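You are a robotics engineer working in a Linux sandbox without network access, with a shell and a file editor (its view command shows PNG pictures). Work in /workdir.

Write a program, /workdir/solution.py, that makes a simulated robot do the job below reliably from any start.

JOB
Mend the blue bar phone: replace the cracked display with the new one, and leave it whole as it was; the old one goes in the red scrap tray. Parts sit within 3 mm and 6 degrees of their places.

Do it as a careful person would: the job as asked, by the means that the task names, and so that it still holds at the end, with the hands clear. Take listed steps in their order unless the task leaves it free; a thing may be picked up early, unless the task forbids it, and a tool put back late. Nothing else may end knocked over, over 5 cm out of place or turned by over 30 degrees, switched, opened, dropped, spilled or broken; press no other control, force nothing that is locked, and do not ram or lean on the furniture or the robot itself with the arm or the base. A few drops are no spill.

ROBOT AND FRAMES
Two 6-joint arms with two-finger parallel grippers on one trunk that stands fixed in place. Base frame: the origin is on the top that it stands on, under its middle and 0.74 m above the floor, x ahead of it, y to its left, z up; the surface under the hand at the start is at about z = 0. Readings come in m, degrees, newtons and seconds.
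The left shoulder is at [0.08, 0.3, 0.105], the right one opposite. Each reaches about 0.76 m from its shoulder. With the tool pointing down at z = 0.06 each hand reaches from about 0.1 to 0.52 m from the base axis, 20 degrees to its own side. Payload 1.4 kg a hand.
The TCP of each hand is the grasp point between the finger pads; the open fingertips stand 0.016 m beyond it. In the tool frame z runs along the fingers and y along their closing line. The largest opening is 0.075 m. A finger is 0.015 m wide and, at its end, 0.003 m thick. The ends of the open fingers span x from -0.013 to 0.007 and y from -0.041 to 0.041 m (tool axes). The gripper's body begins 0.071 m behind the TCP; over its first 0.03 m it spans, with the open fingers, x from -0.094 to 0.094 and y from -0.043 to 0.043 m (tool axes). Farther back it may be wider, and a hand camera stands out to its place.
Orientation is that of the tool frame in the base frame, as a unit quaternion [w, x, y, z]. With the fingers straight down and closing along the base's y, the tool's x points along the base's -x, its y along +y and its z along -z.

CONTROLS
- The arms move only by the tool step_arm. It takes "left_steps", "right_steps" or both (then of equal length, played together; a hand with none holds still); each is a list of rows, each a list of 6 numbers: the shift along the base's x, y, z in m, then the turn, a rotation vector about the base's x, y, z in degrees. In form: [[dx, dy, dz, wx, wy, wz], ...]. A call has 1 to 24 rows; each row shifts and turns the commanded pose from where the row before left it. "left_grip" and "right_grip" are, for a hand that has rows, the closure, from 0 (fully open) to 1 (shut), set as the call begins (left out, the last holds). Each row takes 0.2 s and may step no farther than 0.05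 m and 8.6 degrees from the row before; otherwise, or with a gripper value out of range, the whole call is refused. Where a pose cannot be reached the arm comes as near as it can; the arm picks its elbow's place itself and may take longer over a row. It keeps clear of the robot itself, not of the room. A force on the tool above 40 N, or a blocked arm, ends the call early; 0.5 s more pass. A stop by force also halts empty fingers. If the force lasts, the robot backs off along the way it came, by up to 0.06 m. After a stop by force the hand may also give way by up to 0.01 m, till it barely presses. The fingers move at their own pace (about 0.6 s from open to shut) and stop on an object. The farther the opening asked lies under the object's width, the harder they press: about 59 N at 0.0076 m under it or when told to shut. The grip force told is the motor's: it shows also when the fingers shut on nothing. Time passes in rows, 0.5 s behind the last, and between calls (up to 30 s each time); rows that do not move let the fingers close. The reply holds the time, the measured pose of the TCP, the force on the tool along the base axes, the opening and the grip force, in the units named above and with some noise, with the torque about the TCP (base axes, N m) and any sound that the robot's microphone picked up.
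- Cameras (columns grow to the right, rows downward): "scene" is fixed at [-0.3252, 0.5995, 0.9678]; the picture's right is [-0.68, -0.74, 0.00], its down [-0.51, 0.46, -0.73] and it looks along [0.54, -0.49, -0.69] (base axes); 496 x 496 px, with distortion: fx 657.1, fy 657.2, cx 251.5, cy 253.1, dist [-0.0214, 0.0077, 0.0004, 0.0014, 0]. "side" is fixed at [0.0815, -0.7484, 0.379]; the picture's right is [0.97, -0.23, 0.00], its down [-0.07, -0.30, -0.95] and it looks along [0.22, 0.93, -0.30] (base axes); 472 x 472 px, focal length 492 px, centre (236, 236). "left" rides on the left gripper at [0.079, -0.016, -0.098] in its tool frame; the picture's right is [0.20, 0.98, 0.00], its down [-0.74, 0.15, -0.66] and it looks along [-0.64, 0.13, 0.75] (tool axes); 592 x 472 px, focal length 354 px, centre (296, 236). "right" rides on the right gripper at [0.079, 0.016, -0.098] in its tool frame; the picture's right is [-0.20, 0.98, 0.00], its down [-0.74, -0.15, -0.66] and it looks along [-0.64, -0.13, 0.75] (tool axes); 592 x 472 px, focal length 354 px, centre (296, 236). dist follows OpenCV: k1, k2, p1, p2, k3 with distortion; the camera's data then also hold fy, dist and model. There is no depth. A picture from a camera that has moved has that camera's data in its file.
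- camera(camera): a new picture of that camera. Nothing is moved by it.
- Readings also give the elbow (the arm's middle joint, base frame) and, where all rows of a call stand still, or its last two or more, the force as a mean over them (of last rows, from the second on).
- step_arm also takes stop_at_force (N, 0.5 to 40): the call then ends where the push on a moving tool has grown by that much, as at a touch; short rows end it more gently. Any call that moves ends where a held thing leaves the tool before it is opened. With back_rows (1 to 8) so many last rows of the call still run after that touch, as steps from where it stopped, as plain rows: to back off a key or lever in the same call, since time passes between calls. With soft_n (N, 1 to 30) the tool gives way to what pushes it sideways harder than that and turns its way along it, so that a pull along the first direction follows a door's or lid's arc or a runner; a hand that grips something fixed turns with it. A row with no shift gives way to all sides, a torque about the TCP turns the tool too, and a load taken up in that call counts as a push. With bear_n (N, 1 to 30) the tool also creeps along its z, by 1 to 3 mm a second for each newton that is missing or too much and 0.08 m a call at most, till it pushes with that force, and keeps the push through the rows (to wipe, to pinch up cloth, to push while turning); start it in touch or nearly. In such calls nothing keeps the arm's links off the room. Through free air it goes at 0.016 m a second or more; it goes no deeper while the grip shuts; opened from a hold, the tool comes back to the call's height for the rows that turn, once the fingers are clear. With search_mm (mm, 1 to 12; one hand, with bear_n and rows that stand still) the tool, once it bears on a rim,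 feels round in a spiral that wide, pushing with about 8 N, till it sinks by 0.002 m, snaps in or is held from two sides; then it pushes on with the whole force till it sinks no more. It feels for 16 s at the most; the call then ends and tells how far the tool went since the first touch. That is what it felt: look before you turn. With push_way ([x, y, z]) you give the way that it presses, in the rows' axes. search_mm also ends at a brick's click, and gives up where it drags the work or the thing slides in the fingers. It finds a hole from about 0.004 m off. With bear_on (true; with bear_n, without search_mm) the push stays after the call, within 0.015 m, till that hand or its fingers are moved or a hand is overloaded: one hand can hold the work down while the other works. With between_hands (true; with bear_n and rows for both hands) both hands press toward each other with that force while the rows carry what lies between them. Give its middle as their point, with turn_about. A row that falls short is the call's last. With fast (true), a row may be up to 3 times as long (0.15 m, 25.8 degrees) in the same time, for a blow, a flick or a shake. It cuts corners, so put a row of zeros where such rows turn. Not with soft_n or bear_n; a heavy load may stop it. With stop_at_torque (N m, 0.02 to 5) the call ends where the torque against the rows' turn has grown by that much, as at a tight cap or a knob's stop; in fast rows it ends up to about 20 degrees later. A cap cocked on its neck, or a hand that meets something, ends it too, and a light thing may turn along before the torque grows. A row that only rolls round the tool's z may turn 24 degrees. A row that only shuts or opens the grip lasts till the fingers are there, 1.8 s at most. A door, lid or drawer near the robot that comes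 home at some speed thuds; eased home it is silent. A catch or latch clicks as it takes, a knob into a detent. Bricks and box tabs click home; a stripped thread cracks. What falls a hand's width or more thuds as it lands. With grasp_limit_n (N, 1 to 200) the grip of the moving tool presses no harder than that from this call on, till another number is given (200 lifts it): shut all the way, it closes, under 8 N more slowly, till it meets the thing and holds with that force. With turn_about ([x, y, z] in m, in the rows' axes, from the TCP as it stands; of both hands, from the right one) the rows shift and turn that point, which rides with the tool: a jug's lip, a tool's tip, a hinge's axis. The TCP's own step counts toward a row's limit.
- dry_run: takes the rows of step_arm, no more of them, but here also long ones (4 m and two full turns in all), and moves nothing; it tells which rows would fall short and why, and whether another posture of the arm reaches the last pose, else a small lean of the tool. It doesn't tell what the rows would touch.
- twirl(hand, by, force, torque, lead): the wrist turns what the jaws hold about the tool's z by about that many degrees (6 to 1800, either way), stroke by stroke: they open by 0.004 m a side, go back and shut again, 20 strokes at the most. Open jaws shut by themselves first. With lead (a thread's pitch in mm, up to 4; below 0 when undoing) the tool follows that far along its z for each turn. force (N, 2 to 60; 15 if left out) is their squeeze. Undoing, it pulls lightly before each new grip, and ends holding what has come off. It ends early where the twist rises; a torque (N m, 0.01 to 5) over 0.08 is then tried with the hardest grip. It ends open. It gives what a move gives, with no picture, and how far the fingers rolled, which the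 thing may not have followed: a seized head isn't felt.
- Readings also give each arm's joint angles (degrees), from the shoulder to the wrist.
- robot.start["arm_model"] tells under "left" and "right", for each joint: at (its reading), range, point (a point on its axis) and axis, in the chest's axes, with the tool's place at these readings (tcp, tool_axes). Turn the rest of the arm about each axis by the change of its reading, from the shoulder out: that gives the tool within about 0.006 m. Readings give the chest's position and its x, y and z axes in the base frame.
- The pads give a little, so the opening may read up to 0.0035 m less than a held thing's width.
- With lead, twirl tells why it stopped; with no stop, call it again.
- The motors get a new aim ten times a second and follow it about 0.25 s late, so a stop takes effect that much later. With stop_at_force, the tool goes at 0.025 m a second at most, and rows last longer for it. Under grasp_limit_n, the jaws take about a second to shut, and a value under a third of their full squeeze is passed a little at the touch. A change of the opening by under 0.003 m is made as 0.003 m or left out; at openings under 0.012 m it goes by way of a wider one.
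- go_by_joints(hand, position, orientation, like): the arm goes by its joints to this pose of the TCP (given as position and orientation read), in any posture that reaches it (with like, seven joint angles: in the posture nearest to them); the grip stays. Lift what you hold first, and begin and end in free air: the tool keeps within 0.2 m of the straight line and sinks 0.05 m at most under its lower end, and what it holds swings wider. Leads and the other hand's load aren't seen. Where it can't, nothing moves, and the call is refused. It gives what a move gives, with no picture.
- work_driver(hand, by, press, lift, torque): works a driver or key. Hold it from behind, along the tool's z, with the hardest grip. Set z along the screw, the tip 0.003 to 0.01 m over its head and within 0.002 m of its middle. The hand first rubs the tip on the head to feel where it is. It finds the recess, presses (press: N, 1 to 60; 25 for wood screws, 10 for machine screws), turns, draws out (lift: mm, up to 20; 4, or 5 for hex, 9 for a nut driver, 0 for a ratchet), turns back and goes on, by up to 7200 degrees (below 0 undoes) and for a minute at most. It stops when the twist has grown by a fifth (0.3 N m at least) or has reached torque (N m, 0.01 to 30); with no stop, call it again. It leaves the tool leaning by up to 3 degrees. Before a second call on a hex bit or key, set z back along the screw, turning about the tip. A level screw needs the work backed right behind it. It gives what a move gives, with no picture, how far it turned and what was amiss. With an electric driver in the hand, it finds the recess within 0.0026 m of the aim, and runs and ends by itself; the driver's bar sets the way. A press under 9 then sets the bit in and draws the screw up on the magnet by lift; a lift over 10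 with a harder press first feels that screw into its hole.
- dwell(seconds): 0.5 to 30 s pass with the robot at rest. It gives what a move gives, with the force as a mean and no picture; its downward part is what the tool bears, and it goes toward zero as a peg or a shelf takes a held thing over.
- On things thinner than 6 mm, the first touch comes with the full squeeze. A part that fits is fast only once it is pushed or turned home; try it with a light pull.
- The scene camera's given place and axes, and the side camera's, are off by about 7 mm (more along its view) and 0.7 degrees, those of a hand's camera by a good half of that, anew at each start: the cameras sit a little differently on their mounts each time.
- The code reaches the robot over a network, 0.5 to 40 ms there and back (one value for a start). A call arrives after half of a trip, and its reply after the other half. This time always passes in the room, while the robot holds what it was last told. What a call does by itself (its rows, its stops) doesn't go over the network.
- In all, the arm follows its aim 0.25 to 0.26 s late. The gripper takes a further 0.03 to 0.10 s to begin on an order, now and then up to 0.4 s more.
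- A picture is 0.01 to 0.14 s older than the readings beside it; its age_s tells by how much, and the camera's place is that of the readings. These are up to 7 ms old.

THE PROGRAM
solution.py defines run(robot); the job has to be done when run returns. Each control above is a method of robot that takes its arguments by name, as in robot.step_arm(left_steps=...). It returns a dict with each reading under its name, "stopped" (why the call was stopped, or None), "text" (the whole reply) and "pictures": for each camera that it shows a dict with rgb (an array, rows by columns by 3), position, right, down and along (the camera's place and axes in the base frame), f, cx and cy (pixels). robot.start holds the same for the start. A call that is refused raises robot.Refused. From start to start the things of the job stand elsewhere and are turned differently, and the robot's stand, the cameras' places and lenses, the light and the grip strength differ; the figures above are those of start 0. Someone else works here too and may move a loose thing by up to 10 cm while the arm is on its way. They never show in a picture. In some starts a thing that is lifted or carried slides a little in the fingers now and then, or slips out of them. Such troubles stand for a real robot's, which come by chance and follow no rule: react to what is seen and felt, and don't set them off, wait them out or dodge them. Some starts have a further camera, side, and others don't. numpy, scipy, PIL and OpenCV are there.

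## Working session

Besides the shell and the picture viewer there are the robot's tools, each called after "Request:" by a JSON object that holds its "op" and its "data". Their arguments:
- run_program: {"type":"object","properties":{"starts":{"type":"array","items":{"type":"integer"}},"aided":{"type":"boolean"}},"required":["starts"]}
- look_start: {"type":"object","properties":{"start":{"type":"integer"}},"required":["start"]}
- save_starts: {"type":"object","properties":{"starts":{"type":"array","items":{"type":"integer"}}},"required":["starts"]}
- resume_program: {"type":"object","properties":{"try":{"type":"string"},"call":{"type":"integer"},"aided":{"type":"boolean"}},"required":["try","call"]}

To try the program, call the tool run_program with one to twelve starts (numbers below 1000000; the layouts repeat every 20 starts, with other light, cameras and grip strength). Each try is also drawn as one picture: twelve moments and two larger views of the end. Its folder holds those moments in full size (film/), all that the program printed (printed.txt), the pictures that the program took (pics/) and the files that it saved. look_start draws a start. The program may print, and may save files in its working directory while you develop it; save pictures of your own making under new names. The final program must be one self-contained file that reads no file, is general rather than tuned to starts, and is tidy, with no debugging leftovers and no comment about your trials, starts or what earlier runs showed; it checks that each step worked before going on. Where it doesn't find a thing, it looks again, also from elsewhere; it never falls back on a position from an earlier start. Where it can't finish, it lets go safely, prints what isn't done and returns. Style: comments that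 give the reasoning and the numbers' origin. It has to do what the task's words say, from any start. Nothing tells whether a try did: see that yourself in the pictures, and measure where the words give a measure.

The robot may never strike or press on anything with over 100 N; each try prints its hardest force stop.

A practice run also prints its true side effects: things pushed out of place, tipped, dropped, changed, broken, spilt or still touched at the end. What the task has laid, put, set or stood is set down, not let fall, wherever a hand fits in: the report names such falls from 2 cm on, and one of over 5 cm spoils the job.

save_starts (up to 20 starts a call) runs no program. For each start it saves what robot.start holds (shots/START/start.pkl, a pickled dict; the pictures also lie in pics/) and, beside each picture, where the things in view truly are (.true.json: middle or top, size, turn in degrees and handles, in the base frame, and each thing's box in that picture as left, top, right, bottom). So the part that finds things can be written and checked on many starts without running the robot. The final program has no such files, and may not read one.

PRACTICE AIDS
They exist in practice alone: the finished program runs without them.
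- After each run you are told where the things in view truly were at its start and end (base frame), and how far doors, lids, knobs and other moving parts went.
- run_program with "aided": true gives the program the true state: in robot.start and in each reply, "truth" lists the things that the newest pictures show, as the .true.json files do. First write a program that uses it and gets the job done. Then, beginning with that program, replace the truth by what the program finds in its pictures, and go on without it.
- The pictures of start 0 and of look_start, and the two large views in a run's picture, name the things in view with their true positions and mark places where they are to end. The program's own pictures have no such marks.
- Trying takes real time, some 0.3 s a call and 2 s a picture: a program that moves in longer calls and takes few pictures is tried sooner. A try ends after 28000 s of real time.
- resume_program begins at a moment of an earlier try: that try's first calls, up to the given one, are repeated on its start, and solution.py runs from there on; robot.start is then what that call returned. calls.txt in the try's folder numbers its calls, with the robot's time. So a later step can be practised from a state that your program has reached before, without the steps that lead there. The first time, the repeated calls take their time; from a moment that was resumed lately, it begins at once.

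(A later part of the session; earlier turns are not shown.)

```bash
cd /workdir/dev/src; wc -l *.py; cat a_geom.py b_models.py
```

```text
  123 a_geom.py
  125 b_models.py
  141 c_vision.py
  208 d_arm.py
  423 e_bench.py
  436 f_job.py
  140 z_debug.py
 1596 total
"""Replace the cracked display of the blue bar phone.

The phone is a stack: rear housing (fast in its holder), display, steel frame (which carries the keys and the
earpiece) and front cover. So cover and frame are laid on the table, the cracked display goes into the scrap
tray, the new one into its seat, and frame and cover are pressed back on until they snap.

The arms are soft and their readings are off by millimetres and degrees, while the parts fit to half a millimetre.
So every grasp and every fit is steered by the hand's own camera: edge models of the things are fitted to its
pictures, which tells where they are relative to the fingers and to each other.

Lengths are in mm, angles in degrees, forces in N. A pose is a 4 x 4 matrix, in the base frame unless said otherwise.
"""
import functools
import itertools
from collections import namedtuple
from dataclasses import dataclass

import cv2
import numpy as np
from numpy.linalg import inv, norm
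from scipy import fft
from scipy.spatial.transform import Rotation


class Mishap(Exception):
    """A step went wrong, but may be tried again."""


class Failure(Exception):
    """The job cannot be finished."""


# ---------------------------------------------------------------- geometry

def pose(x=0., y=0., z=0., yaw=0., pitch=0.):
    T = np.eye(4)
    T[:3, :3] = Rotation.from_euler('yz', [pitch, yaw], degrees=True).as_matrix()
    T[:3, 3] = x, y, z
    return T


def plus(T, step):
    """T shifted by step[:3] and turned about its own origin by the rotation vector step[3:]."""
    X = T.copy()
    X[:3, 3] += step[:3]
    X[:3, :3] = cv2.Rodrigues(np.radians(step[3:]))[0] @ T[:3, :3]
    return X


def minus(A, B):
    """The step that takes B to A."""
    return np.r_[A[:3, 3] - B[:3, 3], Rotation.from_matrix(A[:3, :3] @ B[:3, :3].T).as_rotvec(degrees=True)]


def twist(step):
    return plus(np.eye(4), step)


def offset(A, B):
    """The step that takes B to A, along the axes of B."""
    return minus(inv(B) @ A, np.eye(4))


def at_height(T, z):
    return pose(z=z - T[2, 3]) @ T


def levelled(T):
    return pose(*T[:3, 3], bearing(T[:3, 0]))


def apply(T, points):
    return np.asarray(points, float) @ T[:3, :3].T + T[:3, 3]


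def unit(v):
    return v / (norm(v, axis=-1, keepdims=True) + 1e-12)


def wrap(angle):
    return (angle + 180) % 360 - 180


def bearing(v):
    return np.degrees(np.arctan2(v[1], v[0]))


def apart(A, B):
    """Distance of two poses as seen from above."""
    return norm(A[:2, 3] - B[:2, 3])


def grid(middle, cells, cell):
    """A level square of points round middle."""
    steps = (np.arange(cells) - cells // 2) * cell
    return middle + np.dstack([*np.meshgrid(steps, steps, indexing='ij'), np.zeros((cells, cells))])


def outside(box, points):
    """Signed distance from a rounded box (middle x, middle y, length, width, corner radius), seen from above."""
    x, y, length, width, radius = box
    d = abs(points[..., :2] - [x, y]) - [length / 2 - radius, width / 2 - radius]
    return norm(np.maximum(d, 0), axis=-1) + np.minimum(d.max(-1), 0) - radius


def outside_solid(solid, points):
    """The same for a solid (box, bottom, top, holes...)."""
    return np.max([outside(solid[0], points)] + [-outside(hole, points) for hole in solid[3:]], axis=0)


def outline(box, spacing):
    """Points round a rounded box, and the outward normal at each."""
    x, y, length, width, radius = box
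    a, b = length / 2 - radius, width / 2 - radius
    middles = lambda n: (np.arange(n) + .5) / max(n, 1)
    long, short = (2 * middles(round(2 * half / spacing)) - 1 for half in (a, b))
    arc = middles(max(1, round(np.pi / 2 * radius / spacing))) * np.pi / 2
    half = ([(a, b * t, 1, 0) for t in short] + [(a, b, np.cos(t), np.sin(t)) for t in arc]
            + [(a * t, b, 0, 1) for t in long] + [(-a, b, -np.sin(t), np.cos(t)) for t in arc])
    both = np.r_[half, np.negative(half)]
    return both[:, :2] + radius * both[:, 2:] + [x, y], both[:, 2:]


# ---------------------------------------------------------------- what the things look like

# How the inside of an outline differs from what lies round it, as weights on red, green and blue. Shiny things
# and edges against an unknown ground may differ either way.
ANY, LIGHT, DARK = (0, 0, 0), (.33, .34, .33), (-.33, -.34, -.33)
RED, BLUE, GREEN, TINTED = (1, 0, -1), (-1, 0, 1), (-.5, 1, -.5), (-.5, 0, -.5)
# The foot of a wall shows only on the side that faces the camera, that of a low wall only if it does so well; a top
# edge in one colour shows only on the far side. These are the limits for the cosine of the wall to the line of sight.
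ALL, NEAR, NEAR_TALL, FAR = 0, .15, .001, -.02

# How far a thing may be from where it is thought to be: standard deviations along and about its own axes.
FIXED = np.zeros(6)
LEVEL = np.array([12, 12, 0, 0, 0, 10])     # it lies flat
ASKEW = np.array([10, 10, 8, 8, 8, 10])     # it may lie on something
HELD = np.array([2, 2, 2, 3, 3, 3])


class Model:
    """Edges (box, height, contrast, side) to look for, and solids (box, bottom, top, holes...) that hide things.

    Where edges alone could mislead, there are also patches (points, test of their colours) and a tint (test of each
    pixel) to search by. The origin lies under the middle of the thing, x points to the phone's display end.
    """

    def __init__(self, top, edges, solids, patches=(), tint=None, spacing=1.6):
        rows = []
        for box, z, contrast, side in edges:
            rows += [(*p, z, *n, 0, *contrast, side) for p, n in zip(*outline(box, spacing))]
        self.points, self.normals, self.contrast, side = np.split(np.array(rows, float), [3, 6, 9], axis=1)
        self.tangents, self.side = np.cross([0, 0, 1], self.normals), side[:, 0]
        self.top, self.solids, self.box, self.patches, self.tint = top, solids, solids[0][0], patches, tint
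        self.small = self.box[2] < 40
        self.face = np.c_[self.points, self.tangents][abs(self.points[:, 2] - top) < 2.5]   # alike from every side

    def leeway(self, freedom):
        """The part of a freedom that a picture can decide. Of a small thing it tells the distance too poorly, and
        the tilt only roughly: in the hand that is better left as it was."""
        long, wide = np.minimum(np.divide(self.box[2:4], 35), 1) ** 2 * (.01 if freedom is HELD else 1)
        return freedom * [1, 1, .01, wide, long, 1] if self.small else freedom

    def hides(self, points, eye):
        """Which points lie behind this thing, or within a millimetre of its silhouette, as seen from eye."""
        hidden = np.zeros(len(points), bool)
        for box, bottom, top, *holes in self.solids:
            rise = np.maximum(np.linspace(bottom, top, 4)[:, None] - points[:, 2], 0)
            crossings = points + (eye - points) * (rise / (eye[2] - points[:, 2]))[..., None]
            margin = np.clip(rise - 1, -.2, 1)
            through = [(outside(hole, crossings) < -margin).all(0) for hole in holes]
            hidden |= ((outside(box, crossings) < margin) & (rise > .3)).any(0) & ~np.any(through, axis=0)
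        return hidden


def disc(x, y, diameter):
    return x, y, diameter, diameter, diameter / 2


def patch(box, z, spacing):
    """Rows of points that fill a box."""
    points = grid(np.array([*box[:2], z]), int(max(box[2:4]) / spacing) | 1, spacing).reshape(-1, 3)
    return points[outside(box, points) < 0]


def is_red(rgb):
    """The tray's red is 1.5 to 2.4 times its green and blue; on the grey and blue bench that ratio is 1 at most."""
    return rgb[..., 0] > 1.25 * rgb[..., 1:].max(-1)


def is_yellow(rgb):
    return rgb[..., :2].min(-1) > 1.3 * rgb[..., 2]


def roughness(rgb):
    """The share of abrupt changes along rows of points: over 0.38 on cracked glass, under 0.14 on whole glass."""
    return np.mean(abs(np.diff(np.log(rgb[:, 1].clip(0) + 10), 2)) > .12)


# All sizes were measured by triangulation, from hand-camera pictures of the parts taken from many sides.
PLATE, HOUSING = (0, 0, 149, 99.65, 5.9), (0, 0, 126, 55.7, 10.1)
RAILS = [(0, y, 59.9, 11.1, 2.7) for y in (-34.8, 34.8)]
RIM_OUT, RIM_IN = (24, 0, 47.4, 43.75, 1), (24, 0, 44.9, 41, .5)      # the low white rim round the display's seat
HOLDER = Model(
    8.5,
    [(PLATE, 7.6, ANY, ALL), (HOUSING, 8.8, DARK, NEAR), ((0, 0, 122.8, 52.6, 8.6), 16.3, GREEN, ALL),
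     (RIM_OUT, 17.6, LIGHT, FAR), (RIM_IN, 17.6, DARK, NEAR)]
    + [(disc(x, y, 5.9), 9.2, LIGHT, ALL) for x in (-66.2, 66.2) for y in (-42.2, 42.2)]
    + [(rail, z, RED, side) for rail in RAILS for z, side in ((13.2, FAR), (8.6, NEAR))]
    + [(disc(-50.2 + 10.41 * i, y, 6.1), 16.2, LIGHT, ALL) for i in range(5) for y in (-13.6, 0, 13.6)],
    [(PLATE, 0, 7.6), (HOUSING, 8, 16.2)] + [(rail, 8, 13.2) for rail in RAILS])

PANEL = (0, 0, 43.9, 39.6, .5)
GLASS, STRIP = (2.3, 0, 35.9, 36.1, .5), (-19.35, 0, 3.5, 27.1, .5)   # the orange strip marks the keypad end
WHOLE, CRACKED = (Model(5.3, [(PANEL, 5.3, LIGHT, ALL), (GLASS, 5.3, TINTED, ALL), (STRIP, 5.3, RED, ALL)],
                        [(PANEL, 0, 5.3)], [(patch((2.3, 0, 30, 30, 0), 5.3, 2), test)])
                  for test in (lambda rgb: roughness(rgb) < .3, lambda rgb: roughness(rgb) > .17))

STEEL, WINDOW = (0, 0, 118.6, 51.35, 6.3), (25.6, 0, 35.5, 35.7, 1)
FRAME = Model(6.35, [(STEEL, 6.35, ANY, ALL), (STEEL, 0, ANY, NEAR), (WINDOW, 6.35, ANY, NEAR)],
              [(STEEL, 0, 6.35, WINDOW)])

MAT = (0, 0, 37.7, 41.8, 2)
KEYPAD = Model(6.4, [((-12.48 + 9.03 * i, y, 7.68, 11.71, 2.55), 6.4, LIGHT, FAR)
                     for i in range(4) for y in (-13.08, 0, 13.08)] + [(MAT, .5, ANY, NEAR)],
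               [(MAT, 0, 4.4), ((1, 0, 35, 38, 2), 4.4, 6.4)])
BAND = (0, 0, 14.7, 41.8, 2)
CALL_KEYS = Model(6.4, [((-1, y, 10.6, 10.7, 2.55), 6.4, LIGHT, FAR) for y in (-13.57, 13.57)]
                  + [((-1, 0, 11.7, 13.65, 2.55), 6.4, LIGHT, FAR), (disc(-.6, -13.6, 4.46), 6.4, RED, ALL),
                     (disc(-.6, 13.6, 4.46), 6.4, GREEN, ALL), (BAND, 4.5, ANY, FAR), (BAND, .5, ANY, NEAR)],
                  [(BAND, 0, 4.4), ((-1, 0, 12, 38, 2), 4.4, 6.4)])
BLOCK = (0, 0, 8.1, 19.8, 2)
EARPIECE = Model(4.5, [(BLOCK, .5, DARK, NEAR), ((0, 0, 5.2, 15.5, 2.1), 4.5, RED, ALL)], [(BLOCK, 0, 3.3)],
                 [(patch((0, 0, 3, 13, 0), 4.5, 1), lambda rgb: is_yellow(rgb).mean() > .5)], is_yellow, 1)

SHELL, KEY_WINDOW, LENS = (0, 0, 126, 56.1, 10.7), (-26.9, 0, 53.7, 39.3, 3), (25.96, 0, 37.9, 38, 3.3)
COVER = Model(12.4, [(SHELL, 12.4, ANY, FAR), (SHELL, 0, BLUE, NEAR), ((25.96, 0, 44.5, 44.6, 5.5), 12.7, RED, ALL),
                     (LENS, 12.7, DARK, ALL), (KEY_WINDOW, 12.4, RED, NEAR)], [(SHELL, 0, 12.4, KEY_WINDOW, LENS)])

BIN, BIN_WALL, BIN_IN = (0, 0, 100, 75, 6), (0, 0, 98, 73, 5), (0, 0, 95, 70, 3.5)
TRAY = Model(20, [(BIN, 19.5, RED, FAR), (BIN, 0, RED, NEAR_TALL)],
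             [(BIN_WALL, 0, 20, BIN_IN), (BIN_WALL, 0, 4)],
             [(patch((0, 0, 85, 60, 0), 4, 5), lambda rgb: is_red(rgb).mean() > .6),
              # The other job's pressure plate is as red, but larger.
              (np.insert(outline((0, 0, 116, 91, 14), 4)[0], 2, 0, axis=1), lambda rgb: is_red(rgb).mean() < .2)],
             is_red)
```

```bash
cd /workdir/dev/src; cat c_vision.py d_arm.py
```

```text
# ---------------------------------------------------------------- pictures

FEW = 20                    # fewer edge points than this could match anything


def camera_pose(data):
    T = pose(*np.multiply(data['position'], 1000))
    T[:3, :3] = Rotation.from_matrix(np.transpose([data['right'], data['down'], data['along']])).as_matrix()
    return T


class Picture:
    """A picture with the pose of its camera. Edge sets are arrays of rows (point, tangent, contrast)."""

    def __init__(self, data, camera, arm=None):
        self.camera, self.arm = camera, arm
        self.doubt = np.repeat([5, 2.5] if arm else [7, .7], 3)     # how far off the camera's pose may be
        self.rgb = cv2.GaussianBlur(data['rgb'].astype(np.float32), (0, 0), .7)
        self.focal = np.array([data['f'], data.get('fy', data['f'])])
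        self.centre = np.array([data['cx'], data['cy']])
        self.mask = np.zeros(self.rgb.shape[:2], np.uint8)

    def project(self, points):
        P = apply(inv(self.camera), points)
        return P[..., :2] / np.maximum(P[..., 2:], 1) * self.focal + self.centre

    def sample(self, pixels):
        return cv2.remap(self.rgb, pixels.astype(np.float32), None, cv2.INTER_CUBIC, borderMode=cv2.BORDER_REPLICATE)

    def shows(self, pixels):
        inside = ((pixels > 3) & (pixels < np.subtract(self.mask.shape[::-1], 4))).all(-1)
        index = np.where(inside[..., None], pixels, 0).round().astype(int)
        return inside & (self.mask[index[..., 1], index[..., 0]] == 0)

    def visible(self, rows, T, screens):
        """Those rows whose points, given in the frame of T, are in the picture and behind no screen (model, pose)."""
        rows = rows[self.shows(self.project(apply(T, rows[:, :3])))]
        for model, X in screens:
            rows = rows[~model.hides(apply(inv(X) @ T, rows[:, :3]), apply(inv(X), self.camera[:3, 3]))]
        return rows

    def bears_out(self, model, T, screens):
        """Whether the patches of a model at T look as they should, as far as they are in view."""
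        patches = [(self.visible(points, T, [*screens, (model, T)]), test) for points, test in model.patches]
        return all(len(points) < FEW or test(self.sample(self.project(apply(T, points))[None])[0])
                   for points, test in patches)

    def in_view(self, parts, T, screens):
        """The edges of parts (model, pose on T) that this picture should show, in the frame of T."""
        eye, edges = self.camera[:3, 3], []
        for model, local in parts:
            facing = (unit(apply(inv(T @ local), eye) - model.points) * model.normals).sum(1)
            keep = (facing - model.side) * model.side >= 0
            edges.append(np.c_[apply(local, model.points), model.tangents @ local[:3, :3].T, model.contrast][keep])
        return self.visible(np.concatenate(edges), T, screens)

    def trace(self, edges, T, reach):
        """Look across each edge, reach pixels to both sides, for the best step of the expected contrast.

        Returns where it lies, the direction across it, and a weight that is 0 where there is none.
        """
        pixels = self.project(apply(T, edges[:, :3]))
        along = unit(self.project(apply(T, edges[:, :3] + .1 * edges[:, 3:6])) - pixels)
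        across = np.c_[-along[:, 1], along[:, 0]]
        s = np.arange(-reach - 1.5, reach + 1.6, .5)
        lines = pixels[:, None] + s[:, None] * across[:, None]
        profile = sum(self.sample(lines + k * along[:, None]) for k in (-1, 0, 1)) / 3
        step, mean, s = profile[:, :-4] - profile[:, 4:], (profile[:, :-4] + profile[:, 4:]) / 2, s[3:-3]
        # Steps count relative to the brightness (kept off zero), so that light and colour cast do not matter.
        level, contrast = mean.mean(2) + 25, edges[:, None, 6:]
        size = np.where(contrast.any(2), (step / (mean + 15) * contrast).sum(2) * level, norm(step, axis=2) / 3 ** .5)
        before, here, after, strength = size[:, :-2], size[:, 1:-1], size[:, 2:], (size / level)[:, 1:-1]
        peak = (here >= before) & (here > after) & (strength > .035)        # above the grain
        merit = peak * np.sqrt(np.clip(strength, 0, .3)) * np.exp(-(s / reach) ** 2)
        best = np.arange(len(edges)), merit.argmax(1)
        a, b, c = before[best], here[best], after[best]
        shift = s[best[1]] + .5 * np.clip((a - c) / (2 * (a - 2 * b + c) - 1e-9), -.5, .5)
        return pixels + shift[:, None] * across, across, peak[best] * np.clip(strength[best] / .15, 0, 1)

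    def fit(self, edges, prior, spread, start=None, reaches=(7, 5, 4, 3, 2.5, 2, 2), least=0):
        """Move a pose until its edges lie on those of the picture; spread is the covariance of the prior pose.

        Returns the pose and the share of the edges (or of least, if they are fewer) that were found within a pixel.
        """
        T, firmness = prior if start is None else start, inv(spread)
        if len(edges) < FEW:
            return T, 0.
        for reach in reaches:
            found, across, weight = self.trace(edges, T, reach)
            for _ in range(3):
                C = inv(self.camera) @ T
                P = apply(C, edges[:, :3])
                miss = ((self.project(apply(T, edges[:, :3])) - found) * across).sum(1)
                slope = across * self.focal / P[:, 2:]
                slope = np.c_[slope, -(slope * P[:, :2]).sum(1) / P[:, 2]] @ C[:3, :3]
                J = np.c_[slope, np.radians(np.cross(edges[:, :3], slope))]
                # Wrong matches fade out, ever more strictly as the reach shrinks.
                w = weight / (1 + (miss / (.22 * reach)) ** 2) ** 2 / (.3 * reach) ** 2
                T = T @ twist(-np.linalg.solve(J.T * w @ J + firmness, J.T * w @ miss + firmness @ offset(T, prior)))
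        return T, np.sum((weight > 0) & (abs(miss) < 1)) / max(len(edges), least)

    def from_above(self, middle, cells, cell):
        """The level plane through middle, seen from above: the points, where they lie in the picture, and the
        change of the logarithmic colours from cell to cell along x and y."""
        points = grid(middle, cells, cell)
        pixels = self.project(points)
        colours = cv2.GaussianBlur(np.log(np.maximum(self.sample(pixels), 0) + 20), (0, 0), .6)
        return points, pixels, np.gradient(colours, axis=(0, 1))

    def likely_poses(self, edges, tint, T, radius, span):
        """The poses, shifted level from T by up to radius and turned by up to span degrees, at which the edges best
        match the picture: their directions are correlated with those in the view from above, at each turn."""
        if len(edges) < FEW:
            return []
        cell, half = 1.5, norm(edges[:, :2], axis=1).max()
        middle = np.r_[T[:2, 3], np.median(apply(T, edges[:, :3])[:, 2])]
        cells = fft.next_fast_len(int(2 * (radius + half) / cell))
        points, pixels, (dx, dy) = self.from_above(middle, cells, cell)
        # Doubling the angle makes both senses of an edge alike; dividing by the strength makes faint ones count.
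        tensor = np.dstack([(dx * dy).mean(2) * 2, (dx * dx - dy * dy).mean(2), (dx * dx + dy * dy).mean(2)])
        tensor = cv2.GaussianBlur(tensor, (0, 0), 1)
        field = -(tensor[..., 1] + 1j * tensor[..., 0]) / (tensor[..., 2] + .03 ** 2) * self.shows(pixels)
        if tint:
            field *= cv2.dilate(tint(self.sample(pixels)).astype(np.uint8), np.ones((5, 5)))
        spectrum, eye = fft.fft2(field.astype(np.complex64)), self.camera[:3, 3]
        best, turns = np.zeros((cells, cells), np.float32), np.zeros((cells, cells))
        for yaw in np.linspace(-span, span, 1 + 2 * round(np.radians(span) * half / 4)):    # 4 mm at the corners
            X, template = plus(T, [0, 0, 0, 0, 0, yaw]), np.zeros((cells, cells), np.complex64)
            rays = apply(X, edges[:, :3]) - eye
            places = eye + rays * (middle[2] - eye[2]) / rays[:, 2:] - middle       # where they appear on the plane
            index = (places[:, :2] / cell).round().astype(int) % cells
            np.add.at(template, tuple(index.T), (edges[:, 3:6] @ X[:3, :3].T @ [1, 1j, 0]) ** 2)
            match = fft.ifft2(spectrum * fft.fft2(template).conj()).real / len(edges)
            turns[match > best] = yaw
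            best = np.maximum(best, match)
        peaks = best == cv2.dilate(best, np.ones((15, 15) if radius > 60 else (3, 3)))
        best *= peaks & (norm(points - middle, axis=2) < radius)
        order = np.unravel_index(np.argsort(-best, axis=None)[:4], best.shape)
        return [plus(T, [*points[i, j] - middle, 0, 0, turns[i, j]]) for i, j in zip(*order) if best[i, j] > .1]


# ---------------------------------------------------------------- the arms

DOWN = pose(pitch=180)      # fingers down, closing along y, the camera behind them and looking ahead
TIP = 16                    # the fingertips stand this far beyond the TCP
WIDE = 75                   # the largest opening
# The outline of a finger as its camera sees it: tool frame, y counted outward from the gripping face.
FINGER = np.array([[5, 7.63, -10.56], [5.6, 2.47, 15.98], [4.58, 0, 16.09], [-5.55, 0, 15.93], [-23.92, 0, -4.1]])
FINGER_SOLID = np.linspace(*([(x, y, z) for x in (back, 5.6) for y in (0, thickness)]
                             for back, thickness, z in ((-5.6, 3, 16), (-24, 6.4, -4))), 5).reshape(-1, 3)
FINGER_ROOT = np.array([[-50, 0, -45], [-20, 30, -70], [12, 60, -50], [12, 42, -42]])
BODY = np.array([(x, y, -71) for x in np.linspace(-94, 94, 11) for y in (-43, 0, 43)]
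                + [(115, y, -98) for y in (-35, 0, 35)])        # the gripper's underside, and its camera
BODY_ROW = 420              # from this row of a hand's picture on, the gripper's body is in the way


class Arm:
    """One arm with its hand and camera. `pose` is where the tool truly is, as far as the pictures have shown."""

    def __init__(self, robot, side):
        self.robot, self.side, self.sign = robot, side, 1 if side == 'left' else -1
        self.take(robot.start)
        self.command = self.read.copy()
        self.error = np.zeros(6)                            # the true pose less the reading
        self.mount, self.calibrated = inv(self.read) @ camera_pose(robot.start['pictures'][side]), False
        self.load, self.sounds = 0, ''                      # the width of what is held; what has been heard
        model, chest = robot.start['arm_model'][side], np.multiply(robot.start['chest position'], 1000)
        real = np.any(model['axis'], axis=1)                # the list of seven has one joint that is not there
        self.axes, self.pivots = unit(np.array(model['axis'])[real]), np.array(model['point'])[real] * 1000 + chest
        self.angles, self.ranges = np.array(model['at'])[real], np.array(model['range'])[real]
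        self.tool = pose(*(np.multiply(model['tcp'], 1000) + chest))
        self.tool[:3, :3] = np.transpose(model['tool_axes'])
        self.foot = pose(*self.pivots[0][:2])

    @property
    def pose(self):
        return plus(self.read, self.error)

    @property
    def lag(self):
        """How far the tool has stayed above its command."""
        return self.read[2, 3] - self.command[2, 3]

    @property
    def strayed(self):
        """How far the tool is from its command."""
        return norm(self.read[:3, 3] - self.command[:3, 3])

    @property
    def emptied(self):
        """Whether the fingers have lost what they held."""
        return self.width < self.load - 3

    def take(self, reply):
        self.read = pose(*np.multiply(reply[self.side + '_position'], 1000))
        self.read[:3, :3] = Rotation.from_quat(np.roll(reply[self.side + '_orientation'], -1)).as_matrix()
        self.force = np.array(reply[self.side + '_contact_force'])
        self.width, self.squeeze = reply[self.side + '_grip_width'] * 1000, reply[self.side + '_grip_force']

    def heading(self, T):
        """The bearing of a tool pose from the arm's foot, and how far the wrist is rolled from that bearing."""
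        out = bearing(T[:3, 3] - self.foot[:3, 3])
        return out, wrap(bearing(T[:3, 1]) - 90 - out)

    def slack(self, T):
        """Degrees that the joints have left to their limits at this tool pose; below 0 if it is out of reach."""
        T = plus(T, -self.error)
        out, roll = self.heading(T)
        q = np.array([-self.sign * out, 20, 90, 70, 90, self.sign * roll])      # elbow up; the arms are mirror images
        for _ in range(12):
            X, axes, pivots = np.eye(4), [], []
            for axis, pivot, angle in zip(self.axes, self.pivots, q - self.angles):
                axes.append(X[:3, :3] @ axis)
                pivots.append(apply(X, pivot))
                turn = twist(np.r_[0, 0, 0, axis * angle])
                turn[:3, 3] = pivot - apply(turn, pivot)
                X = X @ turn
            X = X @ self.tool
            miss = minus(T, X)
            if abs(miss).max() < .3:
                return min((q - self.ranges[:, 0]).min(), (self.ranges[:, 1] - q).min())
            J = np.c_[np.radians(np.cross(axes, X[:3, 3] - pivots)), axes]
            q = q + np.clip(np.linalg.solve(J @ J.T + 1e-3 * np.eye(6), J @ miss), -25, 25)
        return -1

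    def strain(self, T):
        """A cost for holding the tool so: a wrist rolled far, and an arm stretched or folded, are less sure."""
        return (self.heading(T)[1] / 90) ** 2 + ((apart(T, self.foot) - 280) / 150) ** 2

    def drawn_in(self, T, distance):
        return pose(*unit(self.foot[:2, 3] - T[:2, 3]) * distance) @ T

    def eased(self, T):
        """This pose, or if it is out of reach the nearest one toward the foot that is not."""
        return next((X for X in (self.drawn_in(T, d) for d in range(0, 120, 10)) if self.slack(X) > 1), T)

    def rows(self, poses):
        """The steps from the command through these poses in the robot's units, and the command after them."""
        rows, command = [], self.command
        for T in poses:
            row = minus(T, command).round(1)                # as the robot rounds it, so the command stays known
            command = plus(command, row)
            rows.append((row / [1000, 1000, 1000, 1, 1, 1]).tolist())
        return {self.side + '_steps': rows}, command

    def play(self, poses, **options):
        """Lead the command through these poses, 0.2 s each. False if the arm could not reach one of them."""
        reached = True
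        while len(poses):
            rows, self.command = self.rows(poses[:24])
            reply, poses = self.robot.step_arm(**rows, **options), poses[24:]
            self.take(reply)
            self.sounds += ' '.join(line for line in reply['text'].splitlines() if line.startswith('heard'))
            if reply['stopped'] or 'short by' in reply['text']:
                self.command, reached, poses = self.read.copy(), False, []      # the robot goes on from where it is
            if reply['stopped'] or self.emptied:
                raise Mishap(f"the {self.side} arm: {reply['stopped'] or 'the fingers are empty'}")
        return reached

    def line(self, A, B, pace):
        """Poses from A to B, at most pace mm and 8 degrees apart, over which the wrist rolls evenly."""
        (out, roll), (end_out, end_roll) = self.heading(A), self.heading(B)
        rest = minus(plus(B, [0, 0, 0, 0, 0, out + roll - end_out - end_roll]), A)
        turning = abs(end_roll - roll) + norm(rest[3:]) + .42 * norm(rest[:2])      # degrees a mm, close to the foot
        count = int(max(norm(rest[:3]) / pace, turning / 8)) + 1
        poses = [(t, plus(A, rest * t)) for t in np.arange(1, count + 1) / count]
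        return [plus(T, [0, 0, 0, 0, 0, self.heading(T)[0] - out + t * (end_roll - roll)]) for t, T in poses]

    def move(self, *stops, pace=25):
        """Go through these tool poses. False if one of them is out of reach."""
        poses = [self.command]
        for T in stops:
            poses += self.line(poses[-1], plus(T, -self.error), pace)
        return self.play(poses[1:] + poses[-1:])

    def lift(self, rise, pace):
        """Move the command up or down, wherever the arm itself has got to."""
        return self.move(pose(z=rise) @ plus(self.command, self.error), pace=pace)

    def nudge(self, T, sink=None):
        """Add to the command what the tool still lacks to be at T; with sink, go down by that whatever T's height."""
        miss = np.clip(minus(T, self.pose), -3, 3)
        if sink:
            miss[2] = -sink
        if not self.play([plus(self.command, miss)]):
            raise Mishap(f'the {self.side} arm is at the end of its reach')

    def settle(self, T, aside, above):
        """Friction leaves the tool up to 2.5 mm from its command; nudges take up that slack without overshooting.
        Three times that much means that the tool is blocked."""
        for _ in range(8):
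            if (abs(minus(T, self.pose)) > [aside, aside, above, .8, .8, .6]).any() and self.strayed < 7.5:
                self.nudge(T)

    def relax(self):
        """Bring the command to where the tool is, so that it neither presses nor creeps on."""
        self.move(self.pose, pace=8)

    def ease_off(self):
        """Take all but a little of the pressure off what is held, so that the arm does not jump when it lets go."""
        self.move(pose(z=-1) @ self.pose, pace=4)

    def touch_down(self, T, step):
        """Go straight down toward T in steps, until the tool stays behind by more than friction explains."""
        stalls = 0
        while stalls < 2 and self.lag < 12:
            if self.pose[2, 3] < T[2, 3] - 15:
                raise Mishap('nothing was touched')
            height = self.read[2, 3]
            self.nudge(T, step)
            stalls = stalls + 1 if self.lag > 3 and height - self.read[2, 3] < step / 3 else 0

    def grip(self, opening, force=200):
        self.load = 0
        self.play([self.command] * 5, grasp_limit_n=force, **{self.side + '_grip': 1 - min(opening / WIDE, 1)})

    def fingers(self, shape, opening=None):
        return [(shape + [0, (opening or self.width) / 2, 0]) * [1, side, 1] for side in (1, -1)]

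    def photo(self):
        """A new picture of the hand's camera, with the gripper masked out."""
        picture = Picture(self.robot.camera(camera=self.side)['pictures'][self.side], self.pose @ self.mount, self)
        for finger in self.fingers(np.r_[FINGER, FINGER_ROOT]):
            cv2.fillPoly(picture.mask, [picture.project(apply(self.pose, finger)).round().astype(np.int32)], 1)
        picture.mask[BODY_ROW:] = 1
        picture.mask = cv2.dilate(picture.mask, np.ones((7, 7), np.uint8))
        return picture

    def calibrate(self, pictures):
        """Find where the camera truly sits on the hand from the outline of the fingers, and correct the pictures.

        In the mean of pictures from several places the background is blurred and the fingers are not.
        """
        lens = self.robot.start['pictures'][self.side]
        mean = Picture(dict(lens, rgb=np.mean([picture.rgb for picture in pictures], 0)), self.mount)
        edges = np.array([(*point, *unit(b - a) * side, *DARK)
                          for side, finger in zip((1, -1), self.fingers(FINGER)) for a, b in zip(finger, finger[1:])
                          for point in np.linspace(a, b, int(norm(b - a) / 1.5) + 2)[1:-1]])
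        spread = np.diag([4, 4, 5, .2, .2, .2]) ** 2        # a turn of the camera looks just like a shift
        shifts = itertools.product(range(-9, 10, 3), range(-9, 10, 3), range(-12, 13, 6))
        seen, score = max((mean.fit(edges, pose(), spread, pose(*self.mount[:3, :3] @ shift)) for shift in shifts),
                          key=lambda fit: fit[1])
        if score > .8:                                      # a fit to only one finger scores under 0.7
            correction = inv(self.mount) @ inv(seen) @ self.mount
            self.mount, self.calibrated = self.mount @ correction, True
            for picture in pictures:
                picture.camera = picture.camera @ correction
```

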